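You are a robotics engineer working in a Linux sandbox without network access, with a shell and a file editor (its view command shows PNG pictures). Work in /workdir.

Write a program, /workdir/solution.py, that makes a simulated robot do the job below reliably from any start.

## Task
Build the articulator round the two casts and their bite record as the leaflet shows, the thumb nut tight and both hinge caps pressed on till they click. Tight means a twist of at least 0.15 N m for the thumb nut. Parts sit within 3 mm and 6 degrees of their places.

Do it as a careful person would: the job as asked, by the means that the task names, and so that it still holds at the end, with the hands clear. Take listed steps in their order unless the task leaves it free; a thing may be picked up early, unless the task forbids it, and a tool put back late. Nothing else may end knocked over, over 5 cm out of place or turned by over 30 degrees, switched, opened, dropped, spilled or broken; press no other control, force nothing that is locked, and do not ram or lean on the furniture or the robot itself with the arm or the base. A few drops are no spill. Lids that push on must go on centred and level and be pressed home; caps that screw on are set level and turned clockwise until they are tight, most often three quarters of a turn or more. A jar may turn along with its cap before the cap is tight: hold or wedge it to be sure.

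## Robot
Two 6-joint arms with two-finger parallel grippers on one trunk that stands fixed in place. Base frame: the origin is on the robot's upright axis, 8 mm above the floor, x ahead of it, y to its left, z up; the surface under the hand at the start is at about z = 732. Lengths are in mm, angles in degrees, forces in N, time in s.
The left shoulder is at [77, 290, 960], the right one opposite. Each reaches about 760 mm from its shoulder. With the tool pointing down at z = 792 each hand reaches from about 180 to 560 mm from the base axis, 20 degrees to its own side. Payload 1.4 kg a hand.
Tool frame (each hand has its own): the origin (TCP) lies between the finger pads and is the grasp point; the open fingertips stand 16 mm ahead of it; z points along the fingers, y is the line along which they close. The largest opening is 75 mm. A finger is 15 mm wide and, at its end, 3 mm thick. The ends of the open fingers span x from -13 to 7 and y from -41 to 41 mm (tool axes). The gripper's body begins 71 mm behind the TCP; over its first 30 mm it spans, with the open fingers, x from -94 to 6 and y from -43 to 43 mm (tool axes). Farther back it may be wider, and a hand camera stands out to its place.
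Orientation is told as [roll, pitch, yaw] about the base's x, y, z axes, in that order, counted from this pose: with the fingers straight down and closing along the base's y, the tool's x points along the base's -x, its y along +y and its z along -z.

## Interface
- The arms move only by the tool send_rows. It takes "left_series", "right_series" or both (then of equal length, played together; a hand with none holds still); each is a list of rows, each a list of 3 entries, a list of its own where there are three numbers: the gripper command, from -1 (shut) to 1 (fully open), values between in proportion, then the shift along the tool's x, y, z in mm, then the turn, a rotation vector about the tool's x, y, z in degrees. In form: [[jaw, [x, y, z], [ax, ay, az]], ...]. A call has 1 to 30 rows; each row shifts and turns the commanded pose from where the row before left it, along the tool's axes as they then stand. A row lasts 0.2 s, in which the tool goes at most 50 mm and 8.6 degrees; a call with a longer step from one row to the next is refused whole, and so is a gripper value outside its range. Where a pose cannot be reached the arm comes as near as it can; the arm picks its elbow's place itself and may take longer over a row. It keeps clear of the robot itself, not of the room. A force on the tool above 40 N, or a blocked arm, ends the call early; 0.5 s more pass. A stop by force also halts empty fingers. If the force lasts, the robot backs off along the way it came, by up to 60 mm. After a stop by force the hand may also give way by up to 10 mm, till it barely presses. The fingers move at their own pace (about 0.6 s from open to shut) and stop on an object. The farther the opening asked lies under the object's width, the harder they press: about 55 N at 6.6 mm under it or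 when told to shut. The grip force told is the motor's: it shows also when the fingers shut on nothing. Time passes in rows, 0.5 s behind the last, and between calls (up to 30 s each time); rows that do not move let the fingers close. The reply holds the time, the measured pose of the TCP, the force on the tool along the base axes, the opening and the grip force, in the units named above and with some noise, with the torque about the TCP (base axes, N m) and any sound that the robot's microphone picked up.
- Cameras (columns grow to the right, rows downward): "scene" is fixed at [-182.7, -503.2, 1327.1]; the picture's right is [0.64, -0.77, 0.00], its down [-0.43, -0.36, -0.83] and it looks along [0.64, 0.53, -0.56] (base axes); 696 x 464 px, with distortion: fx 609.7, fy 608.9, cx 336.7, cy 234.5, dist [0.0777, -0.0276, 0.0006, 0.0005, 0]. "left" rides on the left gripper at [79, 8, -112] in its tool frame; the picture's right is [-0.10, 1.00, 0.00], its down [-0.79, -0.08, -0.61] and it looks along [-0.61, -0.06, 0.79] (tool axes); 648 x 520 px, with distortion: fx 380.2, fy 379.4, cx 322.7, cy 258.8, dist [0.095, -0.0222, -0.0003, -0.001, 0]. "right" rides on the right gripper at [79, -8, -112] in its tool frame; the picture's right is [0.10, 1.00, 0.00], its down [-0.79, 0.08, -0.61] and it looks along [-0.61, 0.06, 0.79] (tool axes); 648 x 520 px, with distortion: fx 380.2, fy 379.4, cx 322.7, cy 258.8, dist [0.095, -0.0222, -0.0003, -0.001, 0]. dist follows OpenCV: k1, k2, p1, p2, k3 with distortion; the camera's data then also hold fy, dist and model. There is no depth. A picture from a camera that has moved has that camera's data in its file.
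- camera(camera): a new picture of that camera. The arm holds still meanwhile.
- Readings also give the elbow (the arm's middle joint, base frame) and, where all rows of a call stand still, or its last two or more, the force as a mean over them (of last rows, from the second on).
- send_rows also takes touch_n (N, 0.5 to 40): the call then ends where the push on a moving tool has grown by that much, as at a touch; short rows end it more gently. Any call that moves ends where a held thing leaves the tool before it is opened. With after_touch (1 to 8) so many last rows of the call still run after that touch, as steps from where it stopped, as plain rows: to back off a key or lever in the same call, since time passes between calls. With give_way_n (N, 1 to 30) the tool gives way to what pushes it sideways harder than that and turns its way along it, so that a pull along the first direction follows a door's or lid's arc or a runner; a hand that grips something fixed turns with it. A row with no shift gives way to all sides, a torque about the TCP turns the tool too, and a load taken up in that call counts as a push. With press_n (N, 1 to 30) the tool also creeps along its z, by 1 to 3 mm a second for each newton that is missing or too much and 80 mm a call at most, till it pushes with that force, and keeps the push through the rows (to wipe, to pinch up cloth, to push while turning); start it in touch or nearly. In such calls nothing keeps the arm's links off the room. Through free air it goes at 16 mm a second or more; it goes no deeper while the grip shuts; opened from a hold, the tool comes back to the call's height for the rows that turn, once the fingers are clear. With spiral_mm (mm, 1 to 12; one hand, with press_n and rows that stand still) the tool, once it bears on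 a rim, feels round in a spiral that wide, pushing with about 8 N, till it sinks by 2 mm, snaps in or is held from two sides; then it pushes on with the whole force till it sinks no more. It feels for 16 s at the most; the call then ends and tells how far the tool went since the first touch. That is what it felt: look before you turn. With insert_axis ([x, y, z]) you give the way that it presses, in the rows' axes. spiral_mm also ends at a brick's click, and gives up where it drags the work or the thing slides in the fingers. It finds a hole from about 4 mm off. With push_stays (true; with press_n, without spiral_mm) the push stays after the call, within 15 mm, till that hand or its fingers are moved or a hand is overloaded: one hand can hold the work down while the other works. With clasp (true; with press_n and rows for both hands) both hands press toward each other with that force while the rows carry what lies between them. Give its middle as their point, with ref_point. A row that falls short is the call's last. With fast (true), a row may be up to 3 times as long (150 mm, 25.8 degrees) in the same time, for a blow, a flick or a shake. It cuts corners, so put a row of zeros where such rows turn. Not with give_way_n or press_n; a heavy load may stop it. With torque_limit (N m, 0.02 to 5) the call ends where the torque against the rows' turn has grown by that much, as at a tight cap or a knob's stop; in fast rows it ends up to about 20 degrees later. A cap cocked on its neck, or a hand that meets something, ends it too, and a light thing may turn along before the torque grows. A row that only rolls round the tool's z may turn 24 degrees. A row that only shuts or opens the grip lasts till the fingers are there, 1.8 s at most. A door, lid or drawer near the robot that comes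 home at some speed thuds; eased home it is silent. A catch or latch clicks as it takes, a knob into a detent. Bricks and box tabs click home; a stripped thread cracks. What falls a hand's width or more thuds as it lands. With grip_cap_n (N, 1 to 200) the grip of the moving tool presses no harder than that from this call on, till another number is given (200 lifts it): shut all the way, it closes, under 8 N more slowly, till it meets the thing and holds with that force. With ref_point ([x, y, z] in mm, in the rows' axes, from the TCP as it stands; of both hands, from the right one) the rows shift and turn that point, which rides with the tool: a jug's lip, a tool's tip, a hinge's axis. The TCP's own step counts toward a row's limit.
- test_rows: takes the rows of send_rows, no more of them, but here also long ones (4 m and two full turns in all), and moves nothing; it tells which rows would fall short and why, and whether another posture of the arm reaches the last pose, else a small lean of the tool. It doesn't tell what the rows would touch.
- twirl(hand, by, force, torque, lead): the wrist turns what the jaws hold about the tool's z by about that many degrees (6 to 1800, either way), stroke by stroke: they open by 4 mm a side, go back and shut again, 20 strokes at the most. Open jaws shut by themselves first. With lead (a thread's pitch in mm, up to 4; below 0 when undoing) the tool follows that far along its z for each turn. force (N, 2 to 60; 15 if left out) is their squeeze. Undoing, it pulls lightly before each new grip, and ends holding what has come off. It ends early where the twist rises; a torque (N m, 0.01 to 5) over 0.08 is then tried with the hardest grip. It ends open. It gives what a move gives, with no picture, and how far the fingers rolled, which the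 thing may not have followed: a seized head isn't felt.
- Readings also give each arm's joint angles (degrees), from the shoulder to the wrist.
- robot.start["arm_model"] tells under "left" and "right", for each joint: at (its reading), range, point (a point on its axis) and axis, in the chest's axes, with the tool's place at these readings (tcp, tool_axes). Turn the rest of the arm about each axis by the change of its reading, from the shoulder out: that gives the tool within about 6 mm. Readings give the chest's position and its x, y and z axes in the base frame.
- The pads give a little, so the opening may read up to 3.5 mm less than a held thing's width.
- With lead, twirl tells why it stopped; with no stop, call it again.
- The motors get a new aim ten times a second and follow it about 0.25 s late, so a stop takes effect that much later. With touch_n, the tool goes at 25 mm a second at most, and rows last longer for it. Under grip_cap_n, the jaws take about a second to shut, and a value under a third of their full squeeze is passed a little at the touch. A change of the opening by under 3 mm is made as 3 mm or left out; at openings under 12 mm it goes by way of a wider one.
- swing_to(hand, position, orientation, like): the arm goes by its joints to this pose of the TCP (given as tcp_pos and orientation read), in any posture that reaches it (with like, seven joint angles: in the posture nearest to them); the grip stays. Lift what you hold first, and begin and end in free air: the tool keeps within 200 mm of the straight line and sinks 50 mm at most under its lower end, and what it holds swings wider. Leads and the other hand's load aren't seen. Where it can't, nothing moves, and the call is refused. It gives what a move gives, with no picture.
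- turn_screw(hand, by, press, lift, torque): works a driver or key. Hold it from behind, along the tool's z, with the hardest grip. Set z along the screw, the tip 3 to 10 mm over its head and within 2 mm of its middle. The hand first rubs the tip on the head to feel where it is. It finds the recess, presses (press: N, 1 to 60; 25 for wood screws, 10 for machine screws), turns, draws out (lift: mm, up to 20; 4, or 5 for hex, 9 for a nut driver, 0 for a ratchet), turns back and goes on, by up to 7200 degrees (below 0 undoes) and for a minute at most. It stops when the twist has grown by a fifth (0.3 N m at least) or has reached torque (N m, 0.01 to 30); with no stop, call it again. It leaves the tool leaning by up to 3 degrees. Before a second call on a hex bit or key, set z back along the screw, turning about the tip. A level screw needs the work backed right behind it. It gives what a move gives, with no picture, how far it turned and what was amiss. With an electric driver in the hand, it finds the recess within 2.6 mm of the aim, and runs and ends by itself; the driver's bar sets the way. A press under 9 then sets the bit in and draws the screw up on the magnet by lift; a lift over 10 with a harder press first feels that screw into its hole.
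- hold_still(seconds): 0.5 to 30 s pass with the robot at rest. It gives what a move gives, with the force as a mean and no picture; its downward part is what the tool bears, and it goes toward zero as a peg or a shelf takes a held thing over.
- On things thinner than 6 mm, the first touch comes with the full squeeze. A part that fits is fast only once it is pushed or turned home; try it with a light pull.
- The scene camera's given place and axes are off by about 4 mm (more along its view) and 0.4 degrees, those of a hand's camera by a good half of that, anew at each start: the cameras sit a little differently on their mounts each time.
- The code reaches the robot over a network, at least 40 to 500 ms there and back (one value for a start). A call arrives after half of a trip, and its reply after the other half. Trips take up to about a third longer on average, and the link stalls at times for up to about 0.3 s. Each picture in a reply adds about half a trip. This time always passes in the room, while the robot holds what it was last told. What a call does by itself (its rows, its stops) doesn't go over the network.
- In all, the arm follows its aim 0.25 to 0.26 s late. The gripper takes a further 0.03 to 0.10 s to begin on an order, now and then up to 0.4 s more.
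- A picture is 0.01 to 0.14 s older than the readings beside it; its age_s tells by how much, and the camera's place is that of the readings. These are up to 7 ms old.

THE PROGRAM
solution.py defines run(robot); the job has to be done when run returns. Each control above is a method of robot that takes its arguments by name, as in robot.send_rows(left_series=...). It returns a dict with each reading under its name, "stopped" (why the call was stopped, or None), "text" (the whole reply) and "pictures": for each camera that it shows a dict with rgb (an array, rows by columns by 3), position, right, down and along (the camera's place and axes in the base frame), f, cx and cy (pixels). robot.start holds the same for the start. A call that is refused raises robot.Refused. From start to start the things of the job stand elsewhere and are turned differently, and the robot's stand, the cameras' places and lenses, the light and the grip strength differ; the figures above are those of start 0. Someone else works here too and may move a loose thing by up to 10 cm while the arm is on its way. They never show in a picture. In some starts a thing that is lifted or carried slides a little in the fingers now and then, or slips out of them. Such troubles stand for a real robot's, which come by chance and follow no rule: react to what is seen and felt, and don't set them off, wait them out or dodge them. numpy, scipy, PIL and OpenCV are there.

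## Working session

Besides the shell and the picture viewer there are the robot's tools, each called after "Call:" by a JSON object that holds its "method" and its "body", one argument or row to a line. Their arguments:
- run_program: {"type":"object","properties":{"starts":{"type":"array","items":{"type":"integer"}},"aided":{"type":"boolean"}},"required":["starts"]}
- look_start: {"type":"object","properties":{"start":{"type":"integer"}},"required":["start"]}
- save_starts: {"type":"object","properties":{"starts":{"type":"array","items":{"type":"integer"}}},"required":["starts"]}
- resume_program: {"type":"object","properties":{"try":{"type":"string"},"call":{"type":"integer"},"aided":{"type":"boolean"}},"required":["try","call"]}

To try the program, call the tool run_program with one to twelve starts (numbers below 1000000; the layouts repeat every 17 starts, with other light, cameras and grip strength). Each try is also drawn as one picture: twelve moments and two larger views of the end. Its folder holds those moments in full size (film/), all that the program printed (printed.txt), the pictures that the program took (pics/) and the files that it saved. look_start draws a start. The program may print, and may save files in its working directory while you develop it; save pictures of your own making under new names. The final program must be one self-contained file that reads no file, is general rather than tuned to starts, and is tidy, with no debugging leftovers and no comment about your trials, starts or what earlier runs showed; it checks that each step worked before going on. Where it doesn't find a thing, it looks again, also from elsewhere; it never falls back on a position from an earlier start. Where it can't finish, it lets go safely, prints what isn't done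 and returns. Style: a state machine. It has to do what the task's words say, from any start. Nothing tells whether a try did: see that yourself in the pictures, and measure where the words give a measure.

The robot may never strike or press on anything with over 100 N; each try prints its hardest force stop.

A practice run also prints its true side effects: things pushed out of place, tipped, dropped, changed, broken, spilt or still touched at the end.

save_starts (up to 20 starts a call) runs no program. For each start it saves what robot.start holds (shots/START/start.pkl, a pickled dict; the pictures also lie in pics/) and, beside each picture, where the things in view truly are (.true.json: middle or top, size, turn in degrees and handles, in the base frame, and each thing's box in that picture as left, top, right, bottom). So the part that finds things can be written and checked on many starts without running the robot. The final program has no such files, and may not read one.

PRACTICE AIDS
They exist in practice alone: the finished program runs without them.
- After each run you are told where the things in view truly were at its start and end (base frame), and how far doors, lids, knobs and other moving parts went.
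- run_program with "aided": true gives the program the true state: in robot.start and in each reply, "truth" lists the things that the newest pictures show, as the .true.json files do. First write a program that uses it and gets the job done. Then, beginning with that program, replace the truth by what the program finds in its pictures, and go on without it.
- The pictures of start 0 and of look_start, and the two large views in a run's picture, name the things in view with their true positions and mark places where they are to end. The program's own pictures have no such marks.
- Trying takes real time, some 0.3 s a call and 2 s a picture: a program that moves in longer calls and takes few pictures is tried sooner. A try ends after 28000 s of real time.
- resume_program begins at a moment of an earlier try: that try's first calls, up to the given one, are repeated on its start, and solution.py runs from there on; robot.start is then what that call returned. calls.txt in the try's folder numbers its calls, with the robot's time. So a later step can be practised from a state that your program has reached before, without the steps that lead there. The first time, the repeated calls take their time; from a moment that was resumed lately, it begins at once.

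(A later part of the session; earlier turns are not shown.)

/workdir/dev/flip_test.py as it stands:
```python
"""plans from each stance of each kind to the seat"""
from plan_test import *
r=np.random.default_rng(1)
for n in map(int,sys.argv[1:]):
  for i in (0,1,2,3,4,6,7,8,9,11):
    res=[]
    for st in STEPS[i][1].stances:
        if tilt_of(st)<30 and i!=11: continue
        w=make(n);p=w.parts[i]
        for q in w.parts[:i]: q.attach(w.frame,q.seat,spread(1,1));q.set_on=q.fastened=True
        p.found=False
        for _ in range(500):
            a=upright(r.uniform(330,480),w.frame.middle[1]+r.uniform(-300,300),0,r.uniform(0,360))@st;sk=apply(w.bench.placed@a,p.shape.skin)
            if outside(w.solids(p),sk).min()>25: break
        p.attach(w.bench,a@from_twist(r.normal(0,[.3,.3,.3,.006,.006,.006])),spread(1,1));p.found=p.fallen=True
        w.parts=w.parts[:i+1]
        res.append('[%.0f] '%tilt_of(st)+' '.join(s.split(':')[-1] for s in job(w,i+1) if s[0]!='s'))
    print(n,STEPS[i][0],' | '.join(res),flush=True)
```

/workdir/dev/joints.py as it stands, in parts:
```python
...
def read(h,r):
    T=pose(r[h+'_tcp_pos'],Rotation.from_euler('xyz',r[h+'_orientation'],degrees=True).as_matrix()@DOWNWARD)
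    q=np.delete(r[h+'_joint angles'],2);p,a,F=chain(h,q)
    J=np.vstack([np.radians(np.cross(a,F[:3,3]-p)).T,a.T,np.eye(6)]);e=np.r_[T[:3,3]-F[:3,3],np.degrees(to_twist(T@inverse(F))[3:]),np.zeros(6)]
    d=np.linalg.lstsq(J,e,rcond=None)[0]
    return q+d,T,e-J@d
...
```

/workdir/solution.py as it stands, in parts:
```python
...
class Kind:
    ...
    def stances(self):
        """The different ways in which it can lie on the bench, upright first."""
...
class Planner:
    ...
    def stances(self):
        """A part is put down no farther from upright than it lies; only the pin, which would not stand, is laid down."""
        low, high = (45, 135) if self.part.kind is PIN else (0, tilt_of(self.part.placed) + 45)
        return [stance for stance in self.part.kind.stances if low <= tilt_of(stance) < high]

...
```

```bash
cat /tmp/f0.txt; echo; cat /tmp/f1.txt
```

```text
5 incisal table [180] DRAG itab [-40.   0.]/2 DRAG itab [-40.   0.]/2 DRAG itab [40.  0.]/2 DRAG itab [-40.   0.]/2 DRAG itab [40.  0.]/2 DRAG itab [-40.   0.]/2 DRAG itab [40.  0.]/2 | [90] r-41/6 | [50] r36/1
5 mounting plate [180] l-180/18>t180 r-131/13>t90 r54/5 | [90] r-36/12>t0 r24/1 | [90] l49/5
5 lower cast [180] l156/16>t124 l102/9>t90 l54/3 | [90] l49/14>t0 l12/2 | [90] l-90/17>t90 l-36/11>t0 l12/1 | [108] r102/20>t90 r49/11>t0 l12/1 | [108] l-90/17>t90 l-36/11>t0 l12/1 | [90] l90/27>t90 r-36/14>t0 r24/1 | [90] l114/30>t90 l-36/15>t0 l12/1 | [107] l-90/26>t90 l-36/14>t0 r24/2 | [107] l90/28>t90 r-36/13>t0 l12/1 | [124] r114/11>t90 r54/4 | [90] r54/5
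5 bite record [90] r90/17>t90 r49/10>t0 l12/2 | [90] FAIL brec [468. 257.] | [90] l90/25>t90 l54/11 | [90] l90/13>t90 l54/5
5 upper cast [90] l90/20>t73 l44/11>t0 l12/2 | [90] r54/12>t0 l12/2 | [73] l-78/20>t73 l-24/9>t0 l12/1 | [73] r-36/12>t0 l12/1 | [90] l54/16>t0 l12/1 | [90] l90/21>t74 l36/7 | [74] l-78/21>t74 l36/7 | [74] l-66/21>t74 r49/8 | [136] l-168/20>t138 l114/10>t90 l54/3 | [136] l-102/20>t73 l-36/10>t0 l12/1 | [136] l-102/21>t74 l36/7 | [136] l-102/25>t74 r54/12 | [58] l36/2 | [90] l-66/9>t58 l36/2 | [138] l-114/11>t90 l54/4
5 right post [90] l90/11>t90 r-41/5 | [90] l54/15>t0 l36/2 | [180] l-126/21>t90 r-41/5
5 arm [90] FAIL aarm [450. -84.] | [90] r90/18>t90 r49/4 | [90] r90/22>t90 l-36/8>t0 l12/1
5 thumb nut [90] l90/9>t90 l54/3
5 left cap [180] DRAG lcap [-38.  14.]/2 DRAG lcap [ 31. -26.]/2 DRAG lcap [-31.  26.]/2 DRAG lcap [ 31. -26.]/2 DRAG lcap [-31.  26.]/2 DRAG lcap [ 31. -26.]/2 DRAG lcap [-31.  26.]/2 | [90] l126/10>t90 l54/2
5 incisal pin [0] l24/1 | [87] l90/7>t87 l54/3 | [180] DRAG ipin [40.  0.]/2 DRAG ipin [-40.   0.]/2 DRAG ipin [40.  0.]/2 DRAG ipin [-40.   0.]/2 DRAG ipin [40.  0.]/2 DRAG ipin [-40.   0.]/2 DRAG ipin [40.  0.]/2

5 incisal table [180] l-129/18>t90 r90/6>t50 r44/1 | [90] r-41/6 | [50] r36/1
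5 mounting plate [180] r-131/17>t90 r51/11>t0 l12/0 | [90] r51/9>t0 l12/1 | [90] l51/5
5 lower cast [180] l156/16>t124 l102/9>t90 l54/3 | [90] l49/14>t0 l12/2 | [90] l-90/17>t90 l-36/11>t0 l12/1 | [108] r102/20>t90 l-36/12>t0 l12/2 | [108] l-90/17>t90 l-36/11>t0 l12/1 | [90] l90/27>t90 r-36/14>t0 r24/1 | [90] l114/30>t90 l-39/15>t0 l12/0 | [107] l-90/26>t90 l-36/14>t0 r24/2 | [107] l90/28>t90 r-36/13>t0 l12/1 | [124] l126/11>t90 r54/5 | [90] r54/5
5 bite record [90] r90/17>t90 r44/11>t0 l12/2 | [90] FAIL brec [468. 257.] | [90] l90/24>t90 l54/9 | [90] l90/13>t90 l54/5
5 upper cast [90] l90/20>t73 l44/11>t0 l12/2 | [90] r54/12>t0 l12/2 | [73] l-78/20>t73 l-24/9>t0 l12/1 | [73] r-36/12>t0 l12/1 | [90] l54/16>t0 l12/1 | [90] l90/21>t74 l36/7 | [74] l-78/21>t74 l36/7 | [74] l-46/18>t0 l12/1 | [136] l-180/20>t138 l114/10>t90 l51/3 | [136] l-102/20>t73 l-39/10>t0 l12/1 | [136] l-102/21>t74 l36/7 | [136] l-102/25>t74 r54/12 | [58] l36/2 | [90] l-66/9>t58 l36/2 | [138] l-114/11>t90 l49/4
5 right post [90] l90/11>t90 r-41/5 | [90] l54/15>t0 l36/2 | [180] l-126/20>t90 r-41/5
5 arm [90] FAIL aarm [450. -84.] | [90] r90/18>t90 r51/4 | [90] r90/22>t90 l-36/8>t0 l12/1
5 thumb nut [90] l90/9>t90 l54/3
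5 left cap [180] r-129/16>t90 r54/3 | [90] l126/10>t90 l54/2
5 incisal pin [0] l24/1 | [87] l90/7>t87 l54/3 | [180] DRAG ipin [40.  0.]/2 DRAG ipin [-40.   0.]/2 DRAG ipin [40.  0.]/2 DRAG ipin [-40.   0.]/2 DRAG ipin [40.  0.]/2 DRAG ipin [-40.   0.]/2 DRAG ipin [40.  0.]/2
```

```bash
cd /workdir
cat dev/build.py; python3 dev/build.py final; python3 -m pyflakes solution.py 2>&1 | head; awk '{ if (length($0)>m) m=length($0); if (length($0)>130) n++ } END {print m, n}' solution.py; python3 - <<'E'
import ast,re,collections
s=open('/workdir/solution.py').read();t=ast.parse(s)
names=set()
for n in ast.walk(t):
    if isinstance(n,(ast.FunctionDef,ast.ClassDef)): names.add(n.name)
    if isinstance(n,ast.Name) and isinstance(n.ctx,ast.Store): names.add(n.id)
    if isinstance(n,ast.Attribute) and isinstance(n.ctx,ast.Store): names.add(n.attr)
    if isinstance(n,ast.arg): names.add(n.arg)
    if isinstance(n,ast.alias): names.add(n.asname or n.name)
c=collections.Counter(re.findall(r'\w+',s))
print([n for n in names if c[n]<2])
E
sed -n 1,60p solution.py
```

```text
"""python3 dev/build.py [final] [extra.py ...]: concatenates src (and the dev wrapper) into solution.py"""
import glob,sys
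text=''.join(open(f).read().rstrip('\n')+'\n\n\n' for f in sorted(glob.glob('/workdir/src/*.py')))
if 'final' not in sys.argv:
    text+=open('/workdir/dev/wrapper.py').read()
    for f in sys.argv[1:]: text+='\n\n'+open(f).read()
open('/workdir/solution.py','w').write(text.rstrip('\n')+'\n')
compile(text,'solution.py','exec');print(text.count('\n'),'lines')
2668 lines
python3.13: No module named pyflakes
135 5
[]
import collections
import contextlib
import functools
import itertools
import re
from dataclasses import dataclass, replace

import cv2
import numpy as np
from scipy.spatial import ConvexHull
from scipy.spatial.distance import cdist
from scipy.spatial.transform import Rotation

# ---------------------------------------------------------------------------
# Poses are 4 x 4 matrices in mm; angles are in degrees, twists in mm and rad
# ---------------------------------------------------------------------------

UP = np.array([0.0, 0.0, 1.0])
DOWNWARD = np.diag([-1.0, 1.0, -1.0])


def rot(axis, degrees):
    c, s = np.cos(np.radians(degrees)), np.sin(np.radians(degrees))
    if axis == "x":
        return np.array([[1, 0, 0], [0, c, -s], [0, s, c]])
    if axis == "y":
        return np.array([[c, 0, s], [0, 1, 0], [-s, 0, c]])
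    return np.array([[c, -s, 0], [s, c, 0], [0, 0, 1]])


def pose(position=(0, 0, 0), rotation=None):
    out = np.eye(4)
    out[:3, 3] = position
    if rotation is not None:
        out[:3, :3] = rotation
    return out


def upright(x, y, z, yaw=0.0):
    return pose((x, y, z), rot("z", yaw))


def inverse(a):
    return pose(-a[:3, :3].T @ a[:3, 3], a[:3, :3].T)


def apply(a, points):
    return np.asarray(points, float) @ a[:3, :3].T + a[:3, 3]


def shifted(a, shift):
    return pose(a[:3, 3] + shift, a[:3, :3])


def from_twist(twist):
    return pose(twist[:3], cv2.Rodrigues(np.asarray(twist[3:], float))[0])


def to_twist(a):
    r = a[:3, :3]
```

```bash
cd /workdir && sed -n 60,200p src/a_geometry.py; cat src/b_shape.py src/c_parts.py
```

```text
    r = a[:3, :3]
    axis = np.array([r[2, 1] - r[1, 2], r[0, 2] - r[2, 0], r[1, 0] - r[0, 1]]) / 2
    sine, cosine = np.linalg.norm(axis), (np.trace(r) - 1) / 2
    if cosine < -0.9:
        return np.r_[a[:3, 3], Rotation.from_matrix(r).as_rotvec()]
    return np.concatenate([a[:3, 3], axis * (np.arctan2(sine, cosine) / max(sine, 1e-12))])


def skew(v):
    return np.array([[0, -v[2], v[1]], [v[2], 0, -v[0]], [-v[1], v[0], 0]])


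def adjoint(a):
    """Carries a twist from the frame a into the frame that a is given in."""
    out = np.zeros((6, 6))
    out[:3, :3] = out[3:, 3:] = a[:3, :3]
    out[:3, 3:] = skew(a[:3, 3]) @ a[:3, :3]
    return out


def spread(mm, degrees):
    """Covariance of a twist from its standard deviations."""
    return np.diag(np.r_[np.ones(3) * mm, np.radians(np.ones(3) * degrees)] ** 2)


def yaw_of(a):
    return np.degrees(np.arctan2(a[1, 0] - a[0, 1], a[0, 0] + a[1, 1]))


def tilt_of(a):
    return np.degrees(np.arccos(np.clip(a[2, 2], -1, 1)))


def wrap(degrees, period=360.0):
    return (degrees + period / 2) % period - period / 2


def norm(v):
    return np.linalg.norm(v, axis=-1)


def unit(v):
    return v / np.maximum(np.linalg.norm(v, axis=-1, keepdims=True), 1e-9)


# ---------------------------------------------------------------------------
# Shapes: unions of convex solids, with the edges that a camera can see
# ---------------------------------------------------------------------------

def rectangle(x0, x1, half_y, y=0.0):
    return np.array([[x0, y - half_y], [x1, y - half_y], [x1, y + half_y], [x0, y + half_y]], float)


def circle(radius, x=0.0, y=0.0, n=32):
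    angles = np.arange(n) * 2 * np.pi / n
    return np.c_[x + radius * np.cos(angles), y + radius * np.sin(angles)]


def mirrored(half):
    """An outline from its left half, given from the rear to the front."""
    return np.array(list(half) + [(x, -y) for x, y in reversed(half) if y], float)


def halfspaces(points):
    return np.unique(ConvexHull(points).equations.round(5), axis=0)


def outside(solids, points):
    """How far, at least, each point is from the convex solids."""
    return np.min([(points @ planes[:, :3].T + planes[:, 3]).max(-1) for planes in solids], 0, initial=np.inf)


def hidden(solids, eye, points, slack=0.4):
    """Which points have one of the convex solids between them and the eye."""
    out = np.zeros(len(points), bool)
    rays = points - eye
    for planes in solids:
        start = planes[:, :3] @ eye + planes[:, 3] + slack
        rate = rays @ planes[:, :3].T
        rate[np.abs(rate) < 1e-9] = 1e-9
        t = -start / rate
        enter = np.where(rate < 0, t, 0).max(1)
        out |= enter < np.where(rate > 0, t, 1).min(1).clip(None, 1)
    return out


class Shape:
    """Its edges under the height shade lie in its own shadow, and count only where it is seen from below."""

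    def __init__(self, spacing=2.0, colour=None, shade=-np.inf):
        self.spacing, self.colour, self.shade = spacing, colour, shade
        self.solids, self.corners = [], []
        self.samples = np.zeros((0, 16))

    def edge(self, a, b, n1, n2, radius, crease, weight, sunk=0.0):
        """Samples of an edge between two faces, rounded off by the radius, perhaps sunk into a solid."""
        length = norm(b - a)
        count = max(1, int(round((length - 2) / self.spacing)))
        margin = min(1.0 / length, 0.5)
        along = margin + (1 - 2 * margin) * (np.arange(count) + 0.5) / count
        core = a + along[:, None] * (b - a) - radius * (n1 + n2) / (1 + n1 @ n2)
        weight *= min(1.0, length / count / self.spacing)
        rest = np.r_[(b - a) / length, n1, n2, radius, crease * weight, weight, sunk]
        self.samples = np.vstack([self.samples, np.c_[core, np.tile(rest, (count, 1))]])

    def solid(self, points):
        self.solids.append(halfspaces(points))
        self.corners.append(np.asarray(points, float))
        return self

    def prism(self, outline, z0, z1, radius=0.0, top=1.0, side=1.0, foot=1.0, crease=0.3, at=np.eye(4)):
        """An upright prism; top, side and foot are the weights of those edges."""
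        n, axes = len(outline), at[:3, :3]
        low, high = (apply(at, np.c_[outline, np.full(n, z)]) for z in (z0, z1))
        normals = np.cross(unit(np.roll(low, -1, 0) - low), axes[:, 2])
        for i in range(n):
            j = (i + 1) % n
            if top:
                self.edge(high[i], high[j], axes[:, 2], normals[i], radius, crease, top)
            if foot:
                self.edge(low[i], low[j], -axes[:, 2], normals[i], radius, crease, foot)
            if side:
                sharp = normals[i - 1] @ normals[i] < 0.9
                self.edge(low[i], high[i], normals[i - 1], normals[i], radius * sharp, crease * sharp, side)
        return self.solid(np.vstack([low, high]))

    def hole(self, outline, z, weight=0.5, sunk=0.0, face=UP):
        rim = np.c_[outline, np.full(len(outline), z)] - sunk * face
        for a, b in zip(rim, np.roll(rim, -1, 0)):
            self.edge(a, b, face, np.cross(UP, unit(b - a)), 0.0, 1.0, weight, sunk)
        return self

    def contour(self, points, outward, toward, weight=1.0):
        """A line that is an outline for any eye lying roughly in the direction toward."""
            side = unit(np.cross(b - a, toward))
            side *= np.sign(side @ outward)
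            front = unit(np.cross(side, b - a))
            self.edge(a, b, unit(front + 0.1 * side), unit(0.1 * side - front), 0.0, 0.0, weight)
        return self

    def box(self):
        corners = np.vstack(self.corners)
        return np.array([corners.min(0), corners.max(0)])

    @property
    def middle(self):
        return self.box.mean(0)

    def radius(self):
        return norm(np.vstack(self.corners) - self.middle).max()

    def skin(self):
        """Some points all over the shape."""
        points = np.vstack(self.corners + [self.samples[:, :3]])
        return points[np.unique(np.round(points / 8), axis=0, return_index=True)[1]]

    def lying(self, rotation):
        """The pose in which the shape, turned so, touches a level top with its middle over the origin."""
        x, y, _ = rotation @ self.middle
        return pose((-x, -y, -(np.vstack(self.corners) @ rotation[2]).min()), rotation)

    def footings(self):
        """The outward directions of the faces that it can rest on without tipping, the steadiest first."""
        centre = np.average([corners.mean(0) for corners in self.corners], 0,
                            [ConvexHull(corners).volume for corners in self.corners])
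        planes = halfspaces(np.vstack(self.corners))
        heights = -planes @ np.r_[centre, 1]
        feet = np.c_[centre + heights[:, None] * planes[:, :3], np.ones(len(planes))]
        return [planes[i, :3] for i in np.argsort(heights) if (planes @ feet[i]).max() < 0.002]

    def laid_down(self, at):
        """The pose that the shape would sink into on a level top if it leant on nothing."""
        down = min(self.footings, key=lambda down: at[2, :3] @ down)
        tip = Rotation.align_vectors([-UP], [at[:3, :3] @ down])[0].as_matrix()
        return shifted(self.lying(tip @ at[:3, :3]), apply(at, self.middle) * [1, 1, 0])

    def seen_from(self, eye):
        """Points, outward directions and weights of the edges seen from the eye."""
        s = self.samples
        to_eye = unit(eye - s[:, :3])
        facing1, facing2 = (s[:, 6:9] * to_eye).sum(1), (s[:, 9:12] * to_eye).sum(1)
        contour = facing1 * facing2 < 0
        weight = np.where(contour, s[:, 14], s[:, 13] * (np.minimum(facing1, facing2) > 0.2))
        keep = (weight > 0) & ((s[:, 2] > self.shade) | (eye[2] < self.shade))
        s, to_eye, contour, weight = s[keep], to_eye[keep], contour[keep], weight[keep]
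        middle = unit(s[:, 6:9] + s[:, 9:12])
        across = unit(np.cross(s[:, 3:6], to_eye))
        across *= np.where((across * middle).sum(1) < 0, -1, 1)[:, None]
        points = s[:, :3] + s[:, 12:13] * np.where(contour[:, None], across, middle)
        lifted = points + (0.3 + 0.5 * s[:, 12:13]) * middle + 1.5 * to_eye + s[:, 15:] * s[:, 6:9]
        keep = ~hidden(self.solids, eye, lifted, 0.05)
        return points[keep], s[keep, 3:6], across[keep], weight[keep], (contour & (s[:, 15] == 0))[keep]


# ---------------------------------------------------------------------------
# The gripper
# ---------------------------------------------------------------------------

WIDE_OPEN, HALF_OPEN, SPARE_OPENING = 75.0, 42.0, 16.0
PAD = np.array([0.0, 0.0, 10.0])
FINGER_OUTER = np.array([(6.0, 2.8, 14.3), (6.16, 7.53, -12.72), (6.4, 23.14, -50.6)])
FINGER_INNER = np.array([(5.4, 0.03, 14.46), (-5.13, 0.0, 14.52), (-18.7, 0.08, -0.82), (-45.8, 1.96, -30.6)])
FINGER_SECTIONS = ((15, -5.3, 0, 2.8), (-13, -30, 0.5, 7.5), (-55, -69, 2, 25), (-70, -84, 2, 25))


def finger_outlines(gap):
    shape = Shape(1.5)
    for side in (1, -1):
        outer, inner = ((line + [0, gap / 2, 0]) * [1, side, 1] for line in (FINGER_OUTER, FINGER_INNER))
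        toward = unit(np.array([79, -side * gap / 2, -100.0]))
        tip = np.array([outer[0] + [0, 0.6 * side, 0.58], inner[0] + [0, -0.6 * side, 0.58]])
        shape.contour(outer, [0, side, 0], toward).contour(tip, UP, toward, 3).contour(inner, [0, -side, 0], toward)
    return shape


@functools.lru_cache(maxsize=None)
def gripper_shape(gap):
    shape = Shape()
    for side in (1, -1):
        for pair in zip(FINGER_SECTIONS, FINGER_SECTIONS[1:]):
            shape.solid([(x, side * (gap / 2 + y), z) for z, back, *ys in pair for x in (6.2, back) for y in ys])
    return shape.solid(list(itertools.product((-94, 6), (-50, 50), (-100, -67))))


# ---------------------------------------------------------------------------
# The parts. Each has its origin under its middle, x toward the hinge, z up
# ---------------------------------------------------------------------------

CAST = mirrored([(28.5, 29), (-1.5, 29), (-22.5, 19), (-28.5, 0)])
TEETH_OUTSIDE = mirrored([(18, 26.9), (0, 23.2), (-14, 17.7), (-20.7, 8), (-22.3, 0)])
TEETH_INSIDE = mirrored([(17, 15), (0, 11), (-10, 8), (-15, 4), (-17, 0)])


def frame_shape():
    shape = Shape(3).prism(rectangle(47.6, 84, 74), 3.2, 28, 1.9, foot=0.7)
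    shape.prism(rectangle(-30, 48.6, 36), 3.2, 18.3, 1.9, foot=0.7)
    shape.prism(rectangle(-84, -29, 20), 3.2, 18.4, 1.9, foot=0.7)
    shape.hole(rectangle(-12.3, 29.3, 16.45), 18.3, 0.3, 1.6).hole(circle(9.7, -63.1), 18.4, 0.3, 1.7)
    for y in (55.1, -55.1):
        shape.hole(rectangle(57.5, 74.1, 6.5, y), 28, 0.3, 1.5)
    return shape


def incisal_table_shape():
    shape = Shape(shade=6.9).prism(circle(15), 7, 22, 1).prism(circle(9), 0, 7, top=0, crease=0.5)
    return shape.hole(circle(7.9), 22, 0.3).hole(circle(4.9), 22, 0.3, 3.2)


def plate_shape():
    shape = Shape(2, "blue", 7.9).prism(rectangle(-27, 27, 27), 8, 20, 1.7)
    shape.prism(rectangle(-20, 20, 16), 0, 8, 1, top=0, side=0.3, foot=0.3, crease=1)
    return shape.hole(rectangle(-18.7, 18.7, 14.5), 20, 0.3, 1.8)


def with_teeth(shape, roots, tips):
    for a, b, c, d in zip(TEETH_OUTSIDE, TEETH_OUTSIDE[1:], TEETH_INSIDE, TEETH_INSIDE[1:]):
        shape.solid([(*corner, z) for corner in (a, b, c, d) for z in (roots, tips)])
        a, b = np.r_[a, tips], np.r_[b, tips]
        shape.edge(a, b, np.sign(tips - roots) * UP, np.cross(unit(b - a), UP), 2.6, 0, 0.3)
    return shape


def lower_cast_shape():
    shape = Shape(2, "yellow", 7.9).prism(CAST, 8, 23.4, 0.5, crease=0.5)
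    return with_teeth(shape.prism(rectangle(-18, 18, 14), 0, 8, top=0, side=0.3, foot=0.3, crease=1), 23.4, 39.1)


def record_shape():
    outline = mirrored([(24, 31.4), (-0.3, 27.1), (-17, 18.2), (-23.9, 7.3)])
    return Shape(2, "purple").prism(outline, 0, 11, 0.1, crease=0.2)


def upper_cast_shape():
    shape = with_teeth(Shape(2, "green", 16).prism(CAST, 16.5, 36, 0.5, crease=0.5), 16.5, 0)
    shape.prism(circle(2.95, 0.6, n=16), 46, 59.6, foot=0, top=0.3, side=0.3)
    return shape.prism(circle(3, 19.6, n=16), 41.6, 42.6, foot=0, side=0, top=0.2, crease=1)


def post_shape():
    shape = Shape().prism(rectangle(-11, 11, 9), 20, 96, 1.3, crease=0.5, foot=0.5)
    shape.prism(rectangle(-8, 8, 6), 0, 20, 0.5, top=0, side=0.5, foot=0.3)
    angles = np.linspace(-1.05, 1.05, 8)
    for side in (1, -1):
        shape.prism(side * 9 * np.c_[np.cos(angles), np.sin(angles)], 96, 112, foot=0, top=0.3, side=0.6)
    return shape


def arm_shape():
    shape = Shape().prism(rectangle(-75, 60, 12.9), 0.4, 12, 1.25, foot=0.5, crease=0.25)
    shape.prism(rectangle(59.5, 74.8, 45), 0.2, 11.9, 0.8, foot=0.5, crease=0.25)
    for ends in ((45, 66.5), (-66.5, -45)):
        shape.prism(circle(3.65, n=16), *ends, top=0.3, side=0.3, foot=0.3, crease=0, at=pose((67, 0, 6), rot("x", -90)))
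    for radius, x in ((3.8, 29), (3.8, 10), (4.5, -61.3)):
        shape.hole(circle(radius, x, n=16), 12, 1.5)
    return shape


def nut_shape():
    return Shape().prism(circle(12.3), 0, 13.3).hole(circle(11.35), 14.4).hole(circle(3.15, n=16), 14.4, 1)


def cap_shape():
    return Shape(2, "red").prism(circle(13.9), 0, 14.9, 0.6, crease=0).hole(circle(9.2), 0, 1, 0.1, -UP)


def pin_shape():
    shape = Shape().prism(circle(8.9), 94, 114, 0.8, crease=0)
    return shape.prism(circle(4, n=16), 0, 95, top=0, foot=0, side=0.7)


def leaflet_shape():
    board = pose((-96, 0, 2), rot("y", -60))
    shape = Shape(8).prism(rectangle(0, 297, 210), -3.5, 0, crease=0, at=board)
    lines = [[(x, -201, 0), (x, 201, 0)] for x in (7.5, 93, 180, 266.5)]
    lines += [[(7.5, y, 0), (266.5, y, 0)] for y in (-201, -101, 0, 101, 201)]
    for line in lines:
        shape.contour(apply(board, line), [1, 1, 1], board[:3, 2], 0.5)
    return shape.prism(rectangle(-90, 96, 200), 0, 3, top=0, side=0, foot=0)


@dataclass(frozen=True)
class Grip:
    """The fingers close across the part, turned by yaw, at x, on a band round the height level; their tips go down to low."""
    width: float
    level: float
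    low: float
    x: float = 0.0
    yaw: float = 0.0
    cost: float = 0.0

    @property
    def opening(self):
        return min(self.width + SPARE_OPENING, WIDE_OPEN)


def both_ways(*grips):
    return tuple(replace(grip, yaw=grip.yaw + turn) for grip in grips for turn in (0, 180))


@dataclass(frozen=True, eq=False)
class Kind:
    shape: Shape
    colour: str = None
    period: float = 360.0       # the turn after which it looks the same; ROUND for any turn
    grips: tuple = ()
    squeeze: float = 25.0       # N
    mouth: float = 8.0          # how far above its seat it first meets what takes it
    lead: tuple = (0, 0, 0)     # the point of it that goes in first
    proud: float = 3.5          # how far above its seat it may stand when it is let go
    play: float = 0.6           # how far it tends to lie off the middle of what takes it
    reversible: bool = False    # whether it is the same upside down
    twins: tuple = ()           # other poses in which it looks nearly the same

    def stances(self):
        """The different ways in which it can lie on the bench, upright first."""
        turns = [rot("z", yaw) @ rot("x", flip) for yaw in np.arange(0, 360, self.period)
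                 for flip in ((0, 180) if self.reversible else (0,))]
        downs = [-UP]
        for down in self.shape.footings:
            if cdist([turn @ down for turn in turns], downs).min() > 0.15:
                downs.append(down)
        return [self.shape.lying(rot("y", np.degrees(np.arccos(-z))) @ rot("z", -np.degrees(np.arctan2(y, x))))
                for x, y, z in downs]

    def yaws(self, stance, step):
        return np.arange(0, self.period if abs(stance[2, 2]) > 0.999 else 360, step)


ROUND = 15.0
FRAME = Kind(frame_shape(), "black")
LEAFLET = Kind(leaflet_shape(), twins=(upright(0, 100.5, 0, 0), upright(0, -100.5, 0, 0)))
STAND = Kind(Shape(3, "wood").prism(rectangle(-25, 25, 75), 0.2, 30, 1.5), "wood", 180)
INCISAL_TABLE = Kind(incisal_table_shape(), "ivory", ROUND, (Grip(30, 14.5, 10),), mouth=7)
PLATE = Kind(plate_shape(), "blue", 180, (Grip(54, 14, 10.5), Grip(54, 14, 10.5, yaw=90, cost=0.3)),
             twins=(upright(0, 0, 0, 90),))
LOWER_CAST = Kind(lower_cast_shape(), "yellow", 360, both_ways(Grip(58, 16, 11, x=7), Grip(57, 16, 11, yaw=90, cost=1)), 35)
RECORD = Kind(record_shape(), "purple", 360, both_ways(Grip(48, 5.5, 2.2, yaw=90), Grip(59, 5.5, 2.2, x=8, cost=1)),
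              15, 3.5, proud=1.8, play=np.inf, reversible=True)
UPPER_CAST = Kind(upper_cast_shape(), "green", 360, both_ways(Grip(58, 26, 20, x=7), Grip(57, 26, 20, yaw=90, cost=1)),
                  35, 3.5, proud=1.8, play=np.inf)
POST = Kind(post_shape(), None, 180, (Grip(18, 78, 72), Grip(22, 78, 72, yaw=90)), 40, 20, proud=8)
ARM = Kind(arm_shape(), None, 360, both_ways(Grip(26, 6, 2.5, x=19)), 50, 24, (10, 0, 0), 3.2, reversible=True)
NUT = Kind(nut_shape(), "brass", ROUND, (Grip(24, 7, 3),), 35, 12, proud=8.5, reversible=True)
CAP = Kind(cap_shape(), "red", ROUND, (Grip(27, 7.5, 3.5),), 30, 8, proud=4.2)
PIN = Kind(pin_shape(), None, ROUND, (Grip(18, 104, 97),), 35, 88, proud=5)

# The leaflet's steps: each part's name and kind, its seat on the frame, and what it goes onto.
STEPS = (
    ("incisal table", INCISAL_TABLE, (-62.8, 0, 10.3), "frame"),
    ("mounting plate", PLATE, (8.8, 0, 10), "frame"),
    ("lower cast", LOWER_CAST, (8.5, 0, 22), "mounting plate"),
    ("bite record", RECORD, (6, 0, 58.5), "lower cast"),
    ("upper cast", UPPER_CAST, (8.5, 0, 65.5), "bite record"),
    ("left post", POST, (66, 55, 8), "frame"),
    ("right post", POST, (66, -55, 8), "frame"),
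    ("arm", ARM, (-1, 0, 102), "upper cast"),
    ("thumb nut", NUT, (9, 0, 114), "upper cast"),
    ("left cap", CAP, (66, 55, 115.3), "left post"),
    ("right cap", CAP, (66, -55, 115.3), "right post"),
    ("incisal pin", PIN, (-62.3, 0, 26), "arm"),
)
IN_STAND = {"left post": (0, 50, 10), "right post": (0, -50, 10), "incisal pin": (0, 0, 5)}
```

```bash
cd /workdir && cat src/d_view.py src/hh_hunt.py; awk 'length($0)>128 {print FILENAME": "FNR": "length($0)}' src/*.py
```

```text
# ---------------------------------------------------------------------------
# Pictures, and fitting a shape's edges to them
# ---------------------------------------------------------------------------

HUES = {"blue": (220, 16, 0.45, 1), "yellow": (42, 12, 0.33, 0.66), "purple": (288, 24, 0.33, 1), "red": (3, 12, 0.5, 1),
        "green": (122, 38, 0.15, 0.5), "brass": (40, 12, 0.62, 1), "wood": (29, 8, 0.38, 0.7), "ivory": (33, 20, 0.08, 0.18)}
VIVID = (2.2 * np.eye(3) - 1.2 / 3).astype(np.float32)
EDGE_VARIANCE = 4.0
CHANCE = 0.4        # how well an edge is matched where it speaks neither for a pose nor against it
SEARCH_PAD = 100


def ramp(values, zero, one):
    return np.clip((values - zero) / (one - zero), 0, 1)


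def padded(image, value):
    return cv2.copyMakeBorder(image, *[SEARCH_PAD] * 4, cv2.BORDER_CONSTANT, value=value)


def edge_maps(image):
    """How clearly an edge runs through each pixel, for eight directions."""
    smooth = cv2.GaussianBlur(cv2.transform(image, VIVID), (0, 0), 0.8)
    total = np.ones((1, 3))
    dx, dy = (cv2.Sobel(smooth, cv2.CV_32F, *d) for d in ((1, 0), (0, 1)))
    xx, xy, yy = (cv2.transform(product, total) for product in (dx * dx, dx * dy, dy * dy))
    strength = xx + yy + 3 * (16 + 0.027 * cv2.transform(smooth, total)) ** 2
    cosine, sine, maps = (xx - yy) / strength, 2 * xy / strength, []
    for angle in np.arange(8) * np.pi / 4:
        aligned = np.maximum(cv2.addWeighted(cosine, np.cos(angle), sine, np.sin(angle), 0), 0)
        maps.append(padded(cv2.blur(cv2.dilate(aligned * aligned * aligned, np.ones((3, 3))), (3, 3)), 0.2))
    return maps


def direction_bins(normals):
    return np.round(np.arctan2(normals[:, 1], normals[:, 0]) / np.pi * 8).astype(int) % 8


class View:
    """One picture. All points are in the camera's own axes."""

    def __init__(self, picture):
        self.rgb = np.ascontiguousarray(picture["rgb"])
        self.height, self.width = self.rgb.shape[:2]
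        self.focal = np.array([picture["f"], picture.get("fy", picture["f"])])
        self.centre = np.array([picture["cx"], picture["cy"]])
        self.dist = np.array(picture.get("dist", np.zeros(5)), float)
        axes = np.column_stack([picture[k] for k in ("right", "down", "along")])
        self.told = pose(picture["position"], Rotation.from_matrix(axes).as_matrix())
        self.image = cv2.GaussianBlur(self.rgb.astype(np.float32), (0, 0), 0.6)
        self.colours, self.explained = {}, np.zeros(self.rgb.shape[:2], np.uint8)

    def tones(self):
        """Hue, saturation and brightness, with the bench as the neutral colour of brightness 1."""
        pixels = self.image[::6, ::6].reshape(-1, 3)
        plain = pixels[(pixels.min(1) > 0.75 * pixels.max(1)) & (pixels[:, 1] > 0.6 * np.percentile(pixels, 85))]
        bench = np.median(plain if len(plain) > 50 else pixels, 0) + 1
        return cv2.split(cv2.cvtColor(cv2.GaussianBlur(self.image, (0, 0), 0.6) / bench, cv2.COLOR_RGB2HSV))

    def colour(self, name):
        """How well each pixel matches a colour, from 0 to 1."""
        if name not in self.colours:
            hue, saturation, brightness = self.tones
            if name == "black":
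                match = ramp(brightness, 0.6, 0.4) * ramp(saturation * brightness, 0.16, 0.08)
            else:
                middle, width, least, most = HUES[name]
                match = (ramp(np.abs(wrap(hue - middle)), 1.5 * width, 0.7 * width) * ramp(brightness, 0.15, 0.3)
                         * ramp(saturation, 0.6 * least, least) * ramp(saturation, most + 0.12, most))
            if name == "ivory":
                match = np.maximum(match * ramp(brightness, 0.5, 0.7), ramp(brightness, 1.1, 1.4) * ramp(saturation, 0.35, 0.25))
            self.colours[name] = match.astype(np.float32)
        return self.colours[name]

    def edges(self):
        return edge_maps(self.image)

    def explain(self, mask):
        """The edges under the mask belong to known things, and from now on speak for no other."""
        self.explained = mask
        self.edges = [np.minimum(layer, 1 - 0.7 * padded(mask, 0), dtype=np.float32) for layer in self.edges]

    def project(self, points):
        x, y = (points[..., i] / np.maximum(points[..., 2], 1.0) for i in (0, 1))
        k1, k2, p1, p2 = self.dist[:4]
        r2 = np.minimum(x * x + y * y, 2.0)
        gain = 1 + k1 * r2 + k2 * r2 * r2
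        return np.stack([x * gain + 2 * p1 * x * y + p2 * (r2 + 2 * x * x),
                         y * gain + p1 * (r2 + 2 * y * y) + 2 * p2 * x * y], -1) * self.focal + self.centre

    def rays(self, pixels):
        flat = ((np.asarray(pixels, float) - self.centre) / self.focal).reshape(-1, 1, 2)
        flat = cv2.undistortPoints(flat, np.eye(3), self.dist).reshape(-1, 2)
        return unit(np.c_[flat, np.ones(len(flat))])

    def inside(self, pixels, margin=4):
        return ((pixels > margin) & (pixels < np.array([self.width, self.height]) - 1 - margin)).all(-1)

    def sample(self, pixels, image=None):
        image = self.image if image is None else image
        return cv2.remap(image, pixels.astype(np.float32), None, cv2.INTER_LINEAR, borderMode=cv2.BORDER_REPLICATE)


class Outline:
    """The edges of a shape as they should show in a view, and the steps of colour found across them."""

    def __init__(self, view, shape, at, screens=(), reach=6):
        points, tangents, outward, weight, contour = shape.seen_from(inverse(at)[:3, 3])
        placed = apply(at, points)
        keep = view.inside(view.project(placed)) & (placed[:, 2] > 20)
        beside = placed + 0.008 * placed[:, 2:] * (outward @ at[:3, :3].T)
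        tested = np.vstack([placed - 1.5 * unit(placed), beside - 3.5 * unit(beside)])
        keep &= ~hidden(screens, np.zeros(3), tested).reshape(2, -1).any(0)
        self.view, self.points, self.weight, self.contour = view, points[keep], weight[keep], contour[keep]
        self.seen = weight[contour & keep].sum() / weight[contour].sum()
        self.pixels = view.project(placed[keep])
        along = view.project(apply(at, self.points + 0.5 * tangents[keep])) - self.pixels
        self.normals = unit(along)[:, ::-1] * [1, -1]
        out = view.project(apply(at, self.points + 0.5 * outward[keep])) - self.pixels
        self.normals *= np.where((self.normals * out).sum(1) < 0, -1, 1)[:, None]
        self.length = norm(along) * 2 * shape.spacing
        if reach and len(self.points) > 8:
            self.find_steps(unit(along), reach, shape.colour)

    def find_steps(self, along, reach, colour):
        offsets = np.arange(-reach - 2, reach + 2.01, 0.5)
        line = self.pixels[:, None] + offsets[:, None] * self.normals[:, None]
        profile = sum(self.view.sample(line + k * along[:, None]) for k in (-1.5, 0, 1.5)) / 3
        step = norm((profile[:, 4:] - profile[:, :-4]) @ VIVID)
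        before, here, after = step[:, :-2], step[:, 1:-1], step[:, 2:]
        peak = (here >= before) & (here > after)
        where = offsets[3:-3] + 0.25 * (after - before) / np.maximum(2 * here - before - after, 1e-6)
        contrast = here / (5.0 + 0.02 * profile[:, 3:-3].mean(2))
        strength = np.where(peak, np.clip(contrast - 0.8, 0, None), 0)
        if colour:
            match = self.view.sample(line, self.view.colour(colour))
            change = np.abs(match[:, 6:] - match[:, :-6])
            strength[self.contour] *= (0.1 + 1.5 * change).clip(0, 1)[self.contour]
        best = np.argsort(-strength, 1)[:, :4]
        self.strength = np.take_along_axis(strength, best, 1)
        self.steps = np.where(self.strength > 0, np.take_along_axis(where, best, 1), 99.0)

    def misses(self, at, scale):
        """For each sample the distance in pixels to its likeliest step, and how clear that step is."""
        moved = ((self.view.project(apply(at, self.points)) - self.pixels) * self.normals).sum(1)
        miss = self.steps - moved[:, None]
        best = np.argmax(np.sqrt(self.strength) / (1 + (miss / (1.0 + scale)) ** 2) ** 2, 1)[:, None]
        strength = np.take_along_axis(self.strength, best, 1)[:, 0]
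        return np.take_along_axis(miss, best, 1)[:, 0], strength ** 2 / (strength ** 2 + 1.0)

    def slopes(self, at):
        """Pixels that each sample moves along its normal per unit twist of the shape."""
        placed = apply(at, self.points)
        here = self.view.project(placed)
        slope = np.stack([((self.view.project(placed + 0.1 * at[:3, i]) - here) * self.normals).sum(1) / 0.1
                          for i in range(3)], 1)
        return np.c_[slope, np.cross(self.points, slope)]

    def variants(self, at, doubt):
        """The pixels that the doubt spans, and poses within it that change the outline's form, not just its place."""
        root = np.linalg.cholesky(doubt)
        slopes = self.slopes(at) @ root
        warps = slopes - self.normals @ np.linalg.lstsq(self.normals, slopes, rcond=None)[0]
        _, sizes, modes = np.linalg.svd(warps / np.sqrt(len(warps)), full_matrices=False)
        counts = np.minimum(1.3 * sizes[:3], (4, 2, 1)).astype(int)
        steps = np.array(list(itertools.product(*(np.arange(-n, n + 1) * 2 / size for n, size in zip(counts, sizes)))))
        return np.percentile(norm(slopes), 85), [at @ from_twist(root @ (step @ modes[:3])) for step in steps[norm(steps) < 2.7]]


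class Fit:
    """A shape's pose in a view, from a guess and that guess's covariance (a twist in the shape's axes)."""

    def __init__(self, view, shape, guess, doubt, screens=(), reach=6, start=None):
        self.at = guess if start is None else start
        self.score = self.seen = self.support = self.merit = self.evidence = 0.0
        self.information, self.pull = np.zeros((6, 6)), np.zeros(6)
        prior = np.linalg.inv(doubt)
        scale = reach / 2
        while True:
            self.outline = outline = Outline(view, shape, self.at, screens, max(3, round(2 * scale)))
            if len(outline.points) <= 8:
                return
            slopes = outline.slopes(self.at)
            last = scale < 0.8
            for _ in range(5):
                miss, clear = outline.misses(self.at, scale)
                weight = outline.weight * clear * np.minimum(outline.length, 6) / EDGE_VARIANCE
                weight = weight / (1 + (miss / (1.5 * scale)) ** 2) ** 2
                self.information, pull = slopes.T @ (weight[:, None] * slopes), slopes.T @ (weight * miss)
                trust = min(1.0, 1.0 / scale ** 2)
                step = np.linalg.solve(trust * self.information + prior,
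                                       trust * pull - prior @ to_twist(inverse(guess) @ self.at))
                self.at = self.at @ from_twist(step)
                self.pull = pull - self.information @ step
                scale = max(0.7, scale * 0.85)
            if last:
                break
        miss, clear = outline.misses(self.at, scale)
        share = outline.weight * outline.contour
        self.seen = outline.seen
        self.support = (share * clear * (np.abs(miss) < 1.3)).sum()
        self.score = self.support / max(share.sum(), 1e-6)
        stray = to_twist(inverse(guess) @ self.at)
        matched = clear / (1 + (miss / 1.3) ** 4)
        self.merit = np.average(matched, weights=outline.weight) - 0.002 * min(stray @ prior @ stray, 50)
        telling = np.minimum(matched - CHANCE, 1 - view.sample(outline.pixels[None], view.explained)[0])
        self.evidence = telling @ (np.sqrt(outline.weight) * np.minimum(outline.length, 6))


def screens_of(shape, at):
    """A shape's solids in the axes that its pose is given in."""
    back = inverse(at)
    return [planes @ back for planes in shape.solids]


def slide_scores(view, outline, reach, colour):
    """How well the outline matches the picture's edges and colour, slid up to reach pixels each way in steps of two."""
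    def window(image, pixel):
        x, y = pixel
        return image[y - reach:y + reach + 1:2, x - reach:x + reach + 1:2]

    chosen = np.flatnonzero(outline.contour)
    chosen = chosen[::max(1, len(chosen) // 90)]
    pixels, normals, weight = outline.pixels[chosen] + SEARCH_PAD, outline.normals[chosen], outline.weight[chosen]
    on, inner, outer = (np.round(pixels + k * normals).astype(int) for k in (0, -3, 3))
    score = sum(w * window(view.edges[b], p) for w, b, p in zip(weight, direction_bins(normals), on))
    if colour:
        match = padded(view.colour(colour), 0.3)
        score = 0.5 * score + sum(w * (0.5 * window(match, a) - 0.25 * window(match, b)) for w, a, b in zip(weight, inner, outer))
    return score / weight.sum()


def search(view, shape, guesses, screens=(), reach=24, colour=None, keep=1):
    """Slides each guess over the picture; gives the best (score, pose)."""
    shifts, found = np.arange(-reach, reach + 1, 2), []
    penalty = 0.05 * (shifts[:, None] ** 2 + shifts ** 2) / reach ** 2
    for guess in guesses:
        outline = Outline(view, shape, guess, screens, None)
        if outline.contour.sum() >= 10:
            score = slide_scores(view, outline, reach, colour) - penalty
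            row, column = np.unravel_index(np.argmax(score), score.shape)
            middle = outline.pixels[outline.contour].mean(0)
            before, after = view.rays([middle, middle + [shifts[column], shifts[row]]])
            found.append((float(score[row, column]), from_twist(np.r_[0, 0, 0, np.cross(before, after)]) @ guess))
    return sorted(found, key=lambda item: -item[0])[:keep]
# ---------------------------------------------------------------------------
# Finding a part that has fallen, and may lie or lean in any way
# ---------------------------------------------------------------------------

QUARTER_TURNS = Rotation.create_group("O").as_matrix()


def along(direction):
    """A rotation that takes z into the direction."""
    x, y, z = direction
    return rot("z", np.degrees(np.arctan2(y, x))) @ rot("y", np.degrees(np.arctan2(np.hypot(x, y), z)))


class Hunt:
    """Patches of colour or straight edges propose poses of the part, and all the sights together judge them."""

    def __init__(self, world, part, sights):
        self.world, self.part, self.shape, self.sights = world, part, part.shape, sights
        self.solids, self.floor = world.solids(part), world.bench.placed[2, 3]
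        for sight in sights:
            sight.explain(part)

    def find(self):
        guesses = self.by_colour() if self.part.kind.colour else self.by_edges()
        return self.best(self.part.placed, guesses, 24 if self.part.kind.colour else 10)

    def confirm(self, placed):
        """The best of the pose and all those that differ from it by quarter turns."""
        middle = pose(self.shape.middle)
        return self.best(placed, [placed @ middle @ pose(rotation=turn) @ inverse(middle) for turn in QUARTER_TURNS], 16)

    def best(self, hunch, guesses, most):
        """Judges a hunch and the likeliest guesses, of which no more than most may lie in one place."""
        chosen = []
        for _, placed in sorted(map(self.slide, guesses), key=lambda slid: -slid[0]):
            if len(chosen) < 44 and sum(norm(apply(placed - other, self.shape.middle)) < 45 for other, _ in chosen) < most:
                chosen += self.at_rest(placed)
        verdicts = itertools.starmap(self.judge, [*self.at_rest(hunch), *chosen])
        evidence, placed = max(verdicts, key=lambda verdict: verdict[0], default=(0, None))
        return placed if evidence > 1.5 * self.shape.radius else None

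    def at_rest(self, placed):
        """Near the pose the part may lie flat on the bench, or lean in any way; each has its own doubt."""
        for near, doubt in ((self.world.laid_down(self.shape, placed), LYING), (placed, TUMBLED)):
            if norm(apply(near - placed, self.shape.skin)).max() < 9 and self.borne(near, 9):
                yield near, doubt

    def borne(self, placed, margin):
        """Whether the part would neither float nor be sunk into the bench or other things."""
        skin = apply(placed, self.shape.skin)
        clear, height = outside(self.solids, skin), skin[:, 2].min() - self.floor
        return min(height, np.quantile(clear, 0.25)) > -margin and min(height, clear.min() / 2.5) < margin

    def in_the_open(self, positions):
        """Over the bench, but not at the leaflet, which is full of straight lines."""
        leaflet = self.world.leaflet
        at_leaflet = (np.abs(apply(inverse(leaflet.placed), positions)[..., :2]) < [104, 222]).all(-1)
        return self.world.on_bench(positions) & ~(leaflet.found & at_leaflet)

    def by_colour(self):
        return [self.world.bench.placed @ rest for sight in self.sights
                for rest in sight.proposals(self.part, self.part.kind.stances, range(0, 121, 15))[:20]]

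    def by_edges(self):
        lengthwise = along(np.eye(3)[np.argmax(self.shape.box[1] - self.shape.box[0])]).T
        rolls = np.arange(0, min(self.part.kind.period, 180), 22.5)
        return [pose((a + b) / 2, along(way) @ rot("z", roll) @ lengthwise) @ pose(-self.shape.middle)
                for a, b in self.lines() for way in (a - b, b - a) for roll in rolls]

    def lines(self):
        """The ends of the straight edges in space that the sights agree on best."""
        strokes, lines = {sight: sight.strokes() for sight in self.sights}, np.zeros((0, 2, 3))
        for one, other in itertools.permutations(self.sights, 2):
            normals = np.cross(strokes[other][:, 0], strokes[other][:, 1])
            depths = normals @ (other.eye - one.eye)[:3, 3] / (strokes[one] @ normals.T + 1e-12)
            ends = one.eye[:3, 3] + depths.transpose(2, 0, 1)[..., None] * strokes[one]
            lines = np.vstack([lines, ends.reshape(-1, 2, 3)])
        lengths = norm(lines[:, 0] - lines[:, 1])
        lines = lines[(lengths > 30) & (lengths < 2 * self.shape.radius) & self.in_the_open(lines.mean(1))]
        clear = outside([*self.solids, np.array([[*UP, -self.floor]])], np.linspace(lines[:, 0], lines[:, 1], 6)).min(0)
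        lines = lines[(clear > -4) & (clear < 45)]
        points = np.linspace(lines[:, 0], lines[:, 1], 14)[1:-1]
        scores = sum(sight.support(points) for sight in self.sights) * norm(lines[:, 0] - lines[:, 1]) ** 0.3
        for _ in range(min(30, len(lines))):
            a, b = line = lines[np.argmax(scores)]
            yield line
            alike = np.abs(unit(lines[:, 0] - lines[:, 1]) @ unit(a - b)) > 0.998
            scores[alike & (norm(lines.mean(1) - line.mean(0)) < 14)] = -np.inf

    def slide(self, placed):
        """The shift of a pose that suits all the sights best: its score, and the pose."""
        shifts = np.mgrid[-20:21:2, -20:21:2, -20:21:2].reshape(3, -1).T
        middle, total = apply(placed, self.shape.middle), np.zeros(len(shifts))
        for sight in self.sights:
            view, back = sight.view, inverse(sight.eye)
            outline = Outline(view, self.shape, back @ placed, sight.screens(self.part, back @ placed), None)
            if outline.contour.sum() >= 10:
                pixels = view.project(apply(back, middle + np.eye(4, 3)))
                scores = slide_scores(view, outline, 60, self.part.kind.colour).astype(np.float32)
                total += outline.seen * (view.sample(30 + shifts[None] @ (pixels[:3] - pixels[3]) / 2, scores)[0] - 0.3)
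        return total.max(), shifted(placed, shifts[np.argmax(total)])

    def judge(self, placed, doubt):
        """Fits a pose to all the sights; gives how strongly they speak for it, and the pose."""
        part, belief = self.part, Belief()
        node = Node(belief, None, placed, part.possible(about_middle(self.shape, placed, doubt)))
        eyes = {sight: Node(belief, None, sight.eye, CAMERA_ERROR) for sight in self.sights}
        merits = {sight: sight.fit_near(part, inverse(sight.eye) @ placed, 4 * MODEL_ERROR).evidence for sight in eyes}
        for sight in sorted(eyes, key=merits.get, reverse=True):
            fit = sight.fit_near(part, *belief.expect(eyes[sight], node))
            if fit.seen > 0.25 and fit.score > 0.4:
                belief.learn(eyes[sight], node, fit.at, fit.information, fit.pull, 25 * MODEL_ERROR)
        fits = [sight.fit_near(part, inverse(sight.eye) @ node.placed, 9 * MODEL_ERROR) for sight in eyes]
        witnesses = sum(fit.seen for sight, fit in zip(eyes, fits) if fit.score > 0.55 and sight.coloured(part, fit))
        possible = self.borne(node.placed, 5.5) and self.in_the_open(apply(node.placed, self.shape.middle))
        return (witnesses > 1.1 and possible) * sum(fit.evidence for fit in fits), node.placed
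src/d_view.py: 72: 129
src/d_view.py: 169: 129
src/d_view.py: 231: 130
src/h_world.py: 292: 133
src/h_world.py: 323: 132
src/i_planner.py: 189: 129
src/i_planner.py: 321: 130
src/i_planner.py: 350: 135
src/j_job.py: 20: 133
src/j_job.py: 348: 135
```

```bash
cd /workdir && ls runs/046_start64 | grep -v "^v0\|^v1\|^s0\|^s1"; cat dev/truth.py | head -60; head -c 600 runs/046_start64/calls.txt
```

```text
calls.pkl
calls.txt
film
film.png
log.txt
pics
printed.txt
solution.py
start.pkl
"""python3 dev/truth.py run [from [to]] : true poses of parts on the frame (frame axes, minus nominal), printed when they change; 'end' = last only"""
import pickle,sys,numpy as np
NOM={'incisal table':(-62.5,0,7),'mounting plate':(9,0,6),'yellow lower cast':(8.5,0,29),'bite record':(6,0,50),'green upper cast':(8.5,0,82),'fork post':(66,55,51),'articulator arm':(-1,0,94),'thumb nut':(9,0,107),'hinge cap':(66,55,109),'incisal pin':(-62.5,0,69)}
def states(run):
    calls=pickle.load(open(f'/workdir/runs/{run}/calls.pkl','rb'));fr=None;st={}
    first=int(open(f'/workdir/runs/{run}/log.txt').readline().split('#')[1].split()[0])
    for i,(n,k,r) in enumerate(calls):
        if n!='camera' or 'truth' not in r: continue
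        for t in r['truth']:
            if t['name']=='articulator frame': fr=t
        if not fr: continue
        a=np.radians(fr['yaw']+90);R=np.array([[np.cos(a),np.sin(a),0],[-np.sin(a),np.cos(a),0],[0,0,1]])
        for t in r['truth']:
            if t['name'] not in NOM: continue
            p=R@(np.array(t['centre'])-fr['centre']);nom=np.array(NOM[t['name']],float);name=t['name'].split()[-1][:3] if 'cast' not in t['name'] else t['name'].split()[1][:3]
            if nom[1]: name=('L' if p[1]>0 else 'R')+name;nom[1]*=np.sign(p[1])
            per=180 if name[-3:] in('pos','pla') else 360
            if np.linalg.norm(p-nom)<14: st[name]=(*np.round(p-nom).astype(int).tolist(),0 if name[-3:] in('tab','nut','cap','pin') else int((t['yaw']-fr['yaw']+per/2)%per-per/2),int(t['tilt']))
        st['frame']=(*[int(v) for v in fr['centre']],int(fr['yaw']),0)
        yield first+i+1,dict(st)
fmt=lambda k,v:'%s %d,%d,%d%s%s'%(k,*v[:3],' y%d'%v[3] if v[3] else '',' t%d'%v[4] if v[4] else '')
if __name__=='__main__':
    if sys.argv[1]=='end':
        for run in sys.argv[2:]:
            run=run.rstrip('/').split('/')[-1];n,st=list(states(run))[-1];print(run,' | '.join(fmt(k,v) for k,v in st.items() if k!='frame'))
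    else:
        a,b=(list(map(int,sys.argv[2:]))+[9999])[:2] if len(sys.argv)>2 else (0,9999);old={}
        for n,st in states(sys.argv[1]):
            if not a<=n<=b: continue
            ch=[fmt(k,v) for k,v in st.items() if old.get(k)!=v];old=st
            if ch: print(n,' | '.join(ch))
1 0.8 s swing_to
2 3.9 s send_rows
3 7.0 s send_rows
4 7.1 s camera
5 8.6 s send_rows
6 8.7 s camera
7 9.6 s swing_to
8 12.0 s send_rows
9 15.2 s send_rows
10 15.3 s camera
11 16.8 s send_rows
12 16.9 s camera
13 21.2 s send_rows
14 21.4 s camera
15 25.5 s send_rows
16 25.6 s camera
17 29.5 s send_rows
18 29.6 s camera
19 34.2 s send_rows
20 34.3 s camera
21 38.0 s send_rows
22 38.1 s camera
23 41.2 s send_rows
24 41.3 s camera
25 44.5 s send_rows
26 48.8 s send_rows
27 48.9 s camera
28 53.8 s send_rows
29 54.0 s camera
30 57.4 s send_rows
31 57.5 s camera
32 61.8 s send_rows
33 61.9 s camera
```

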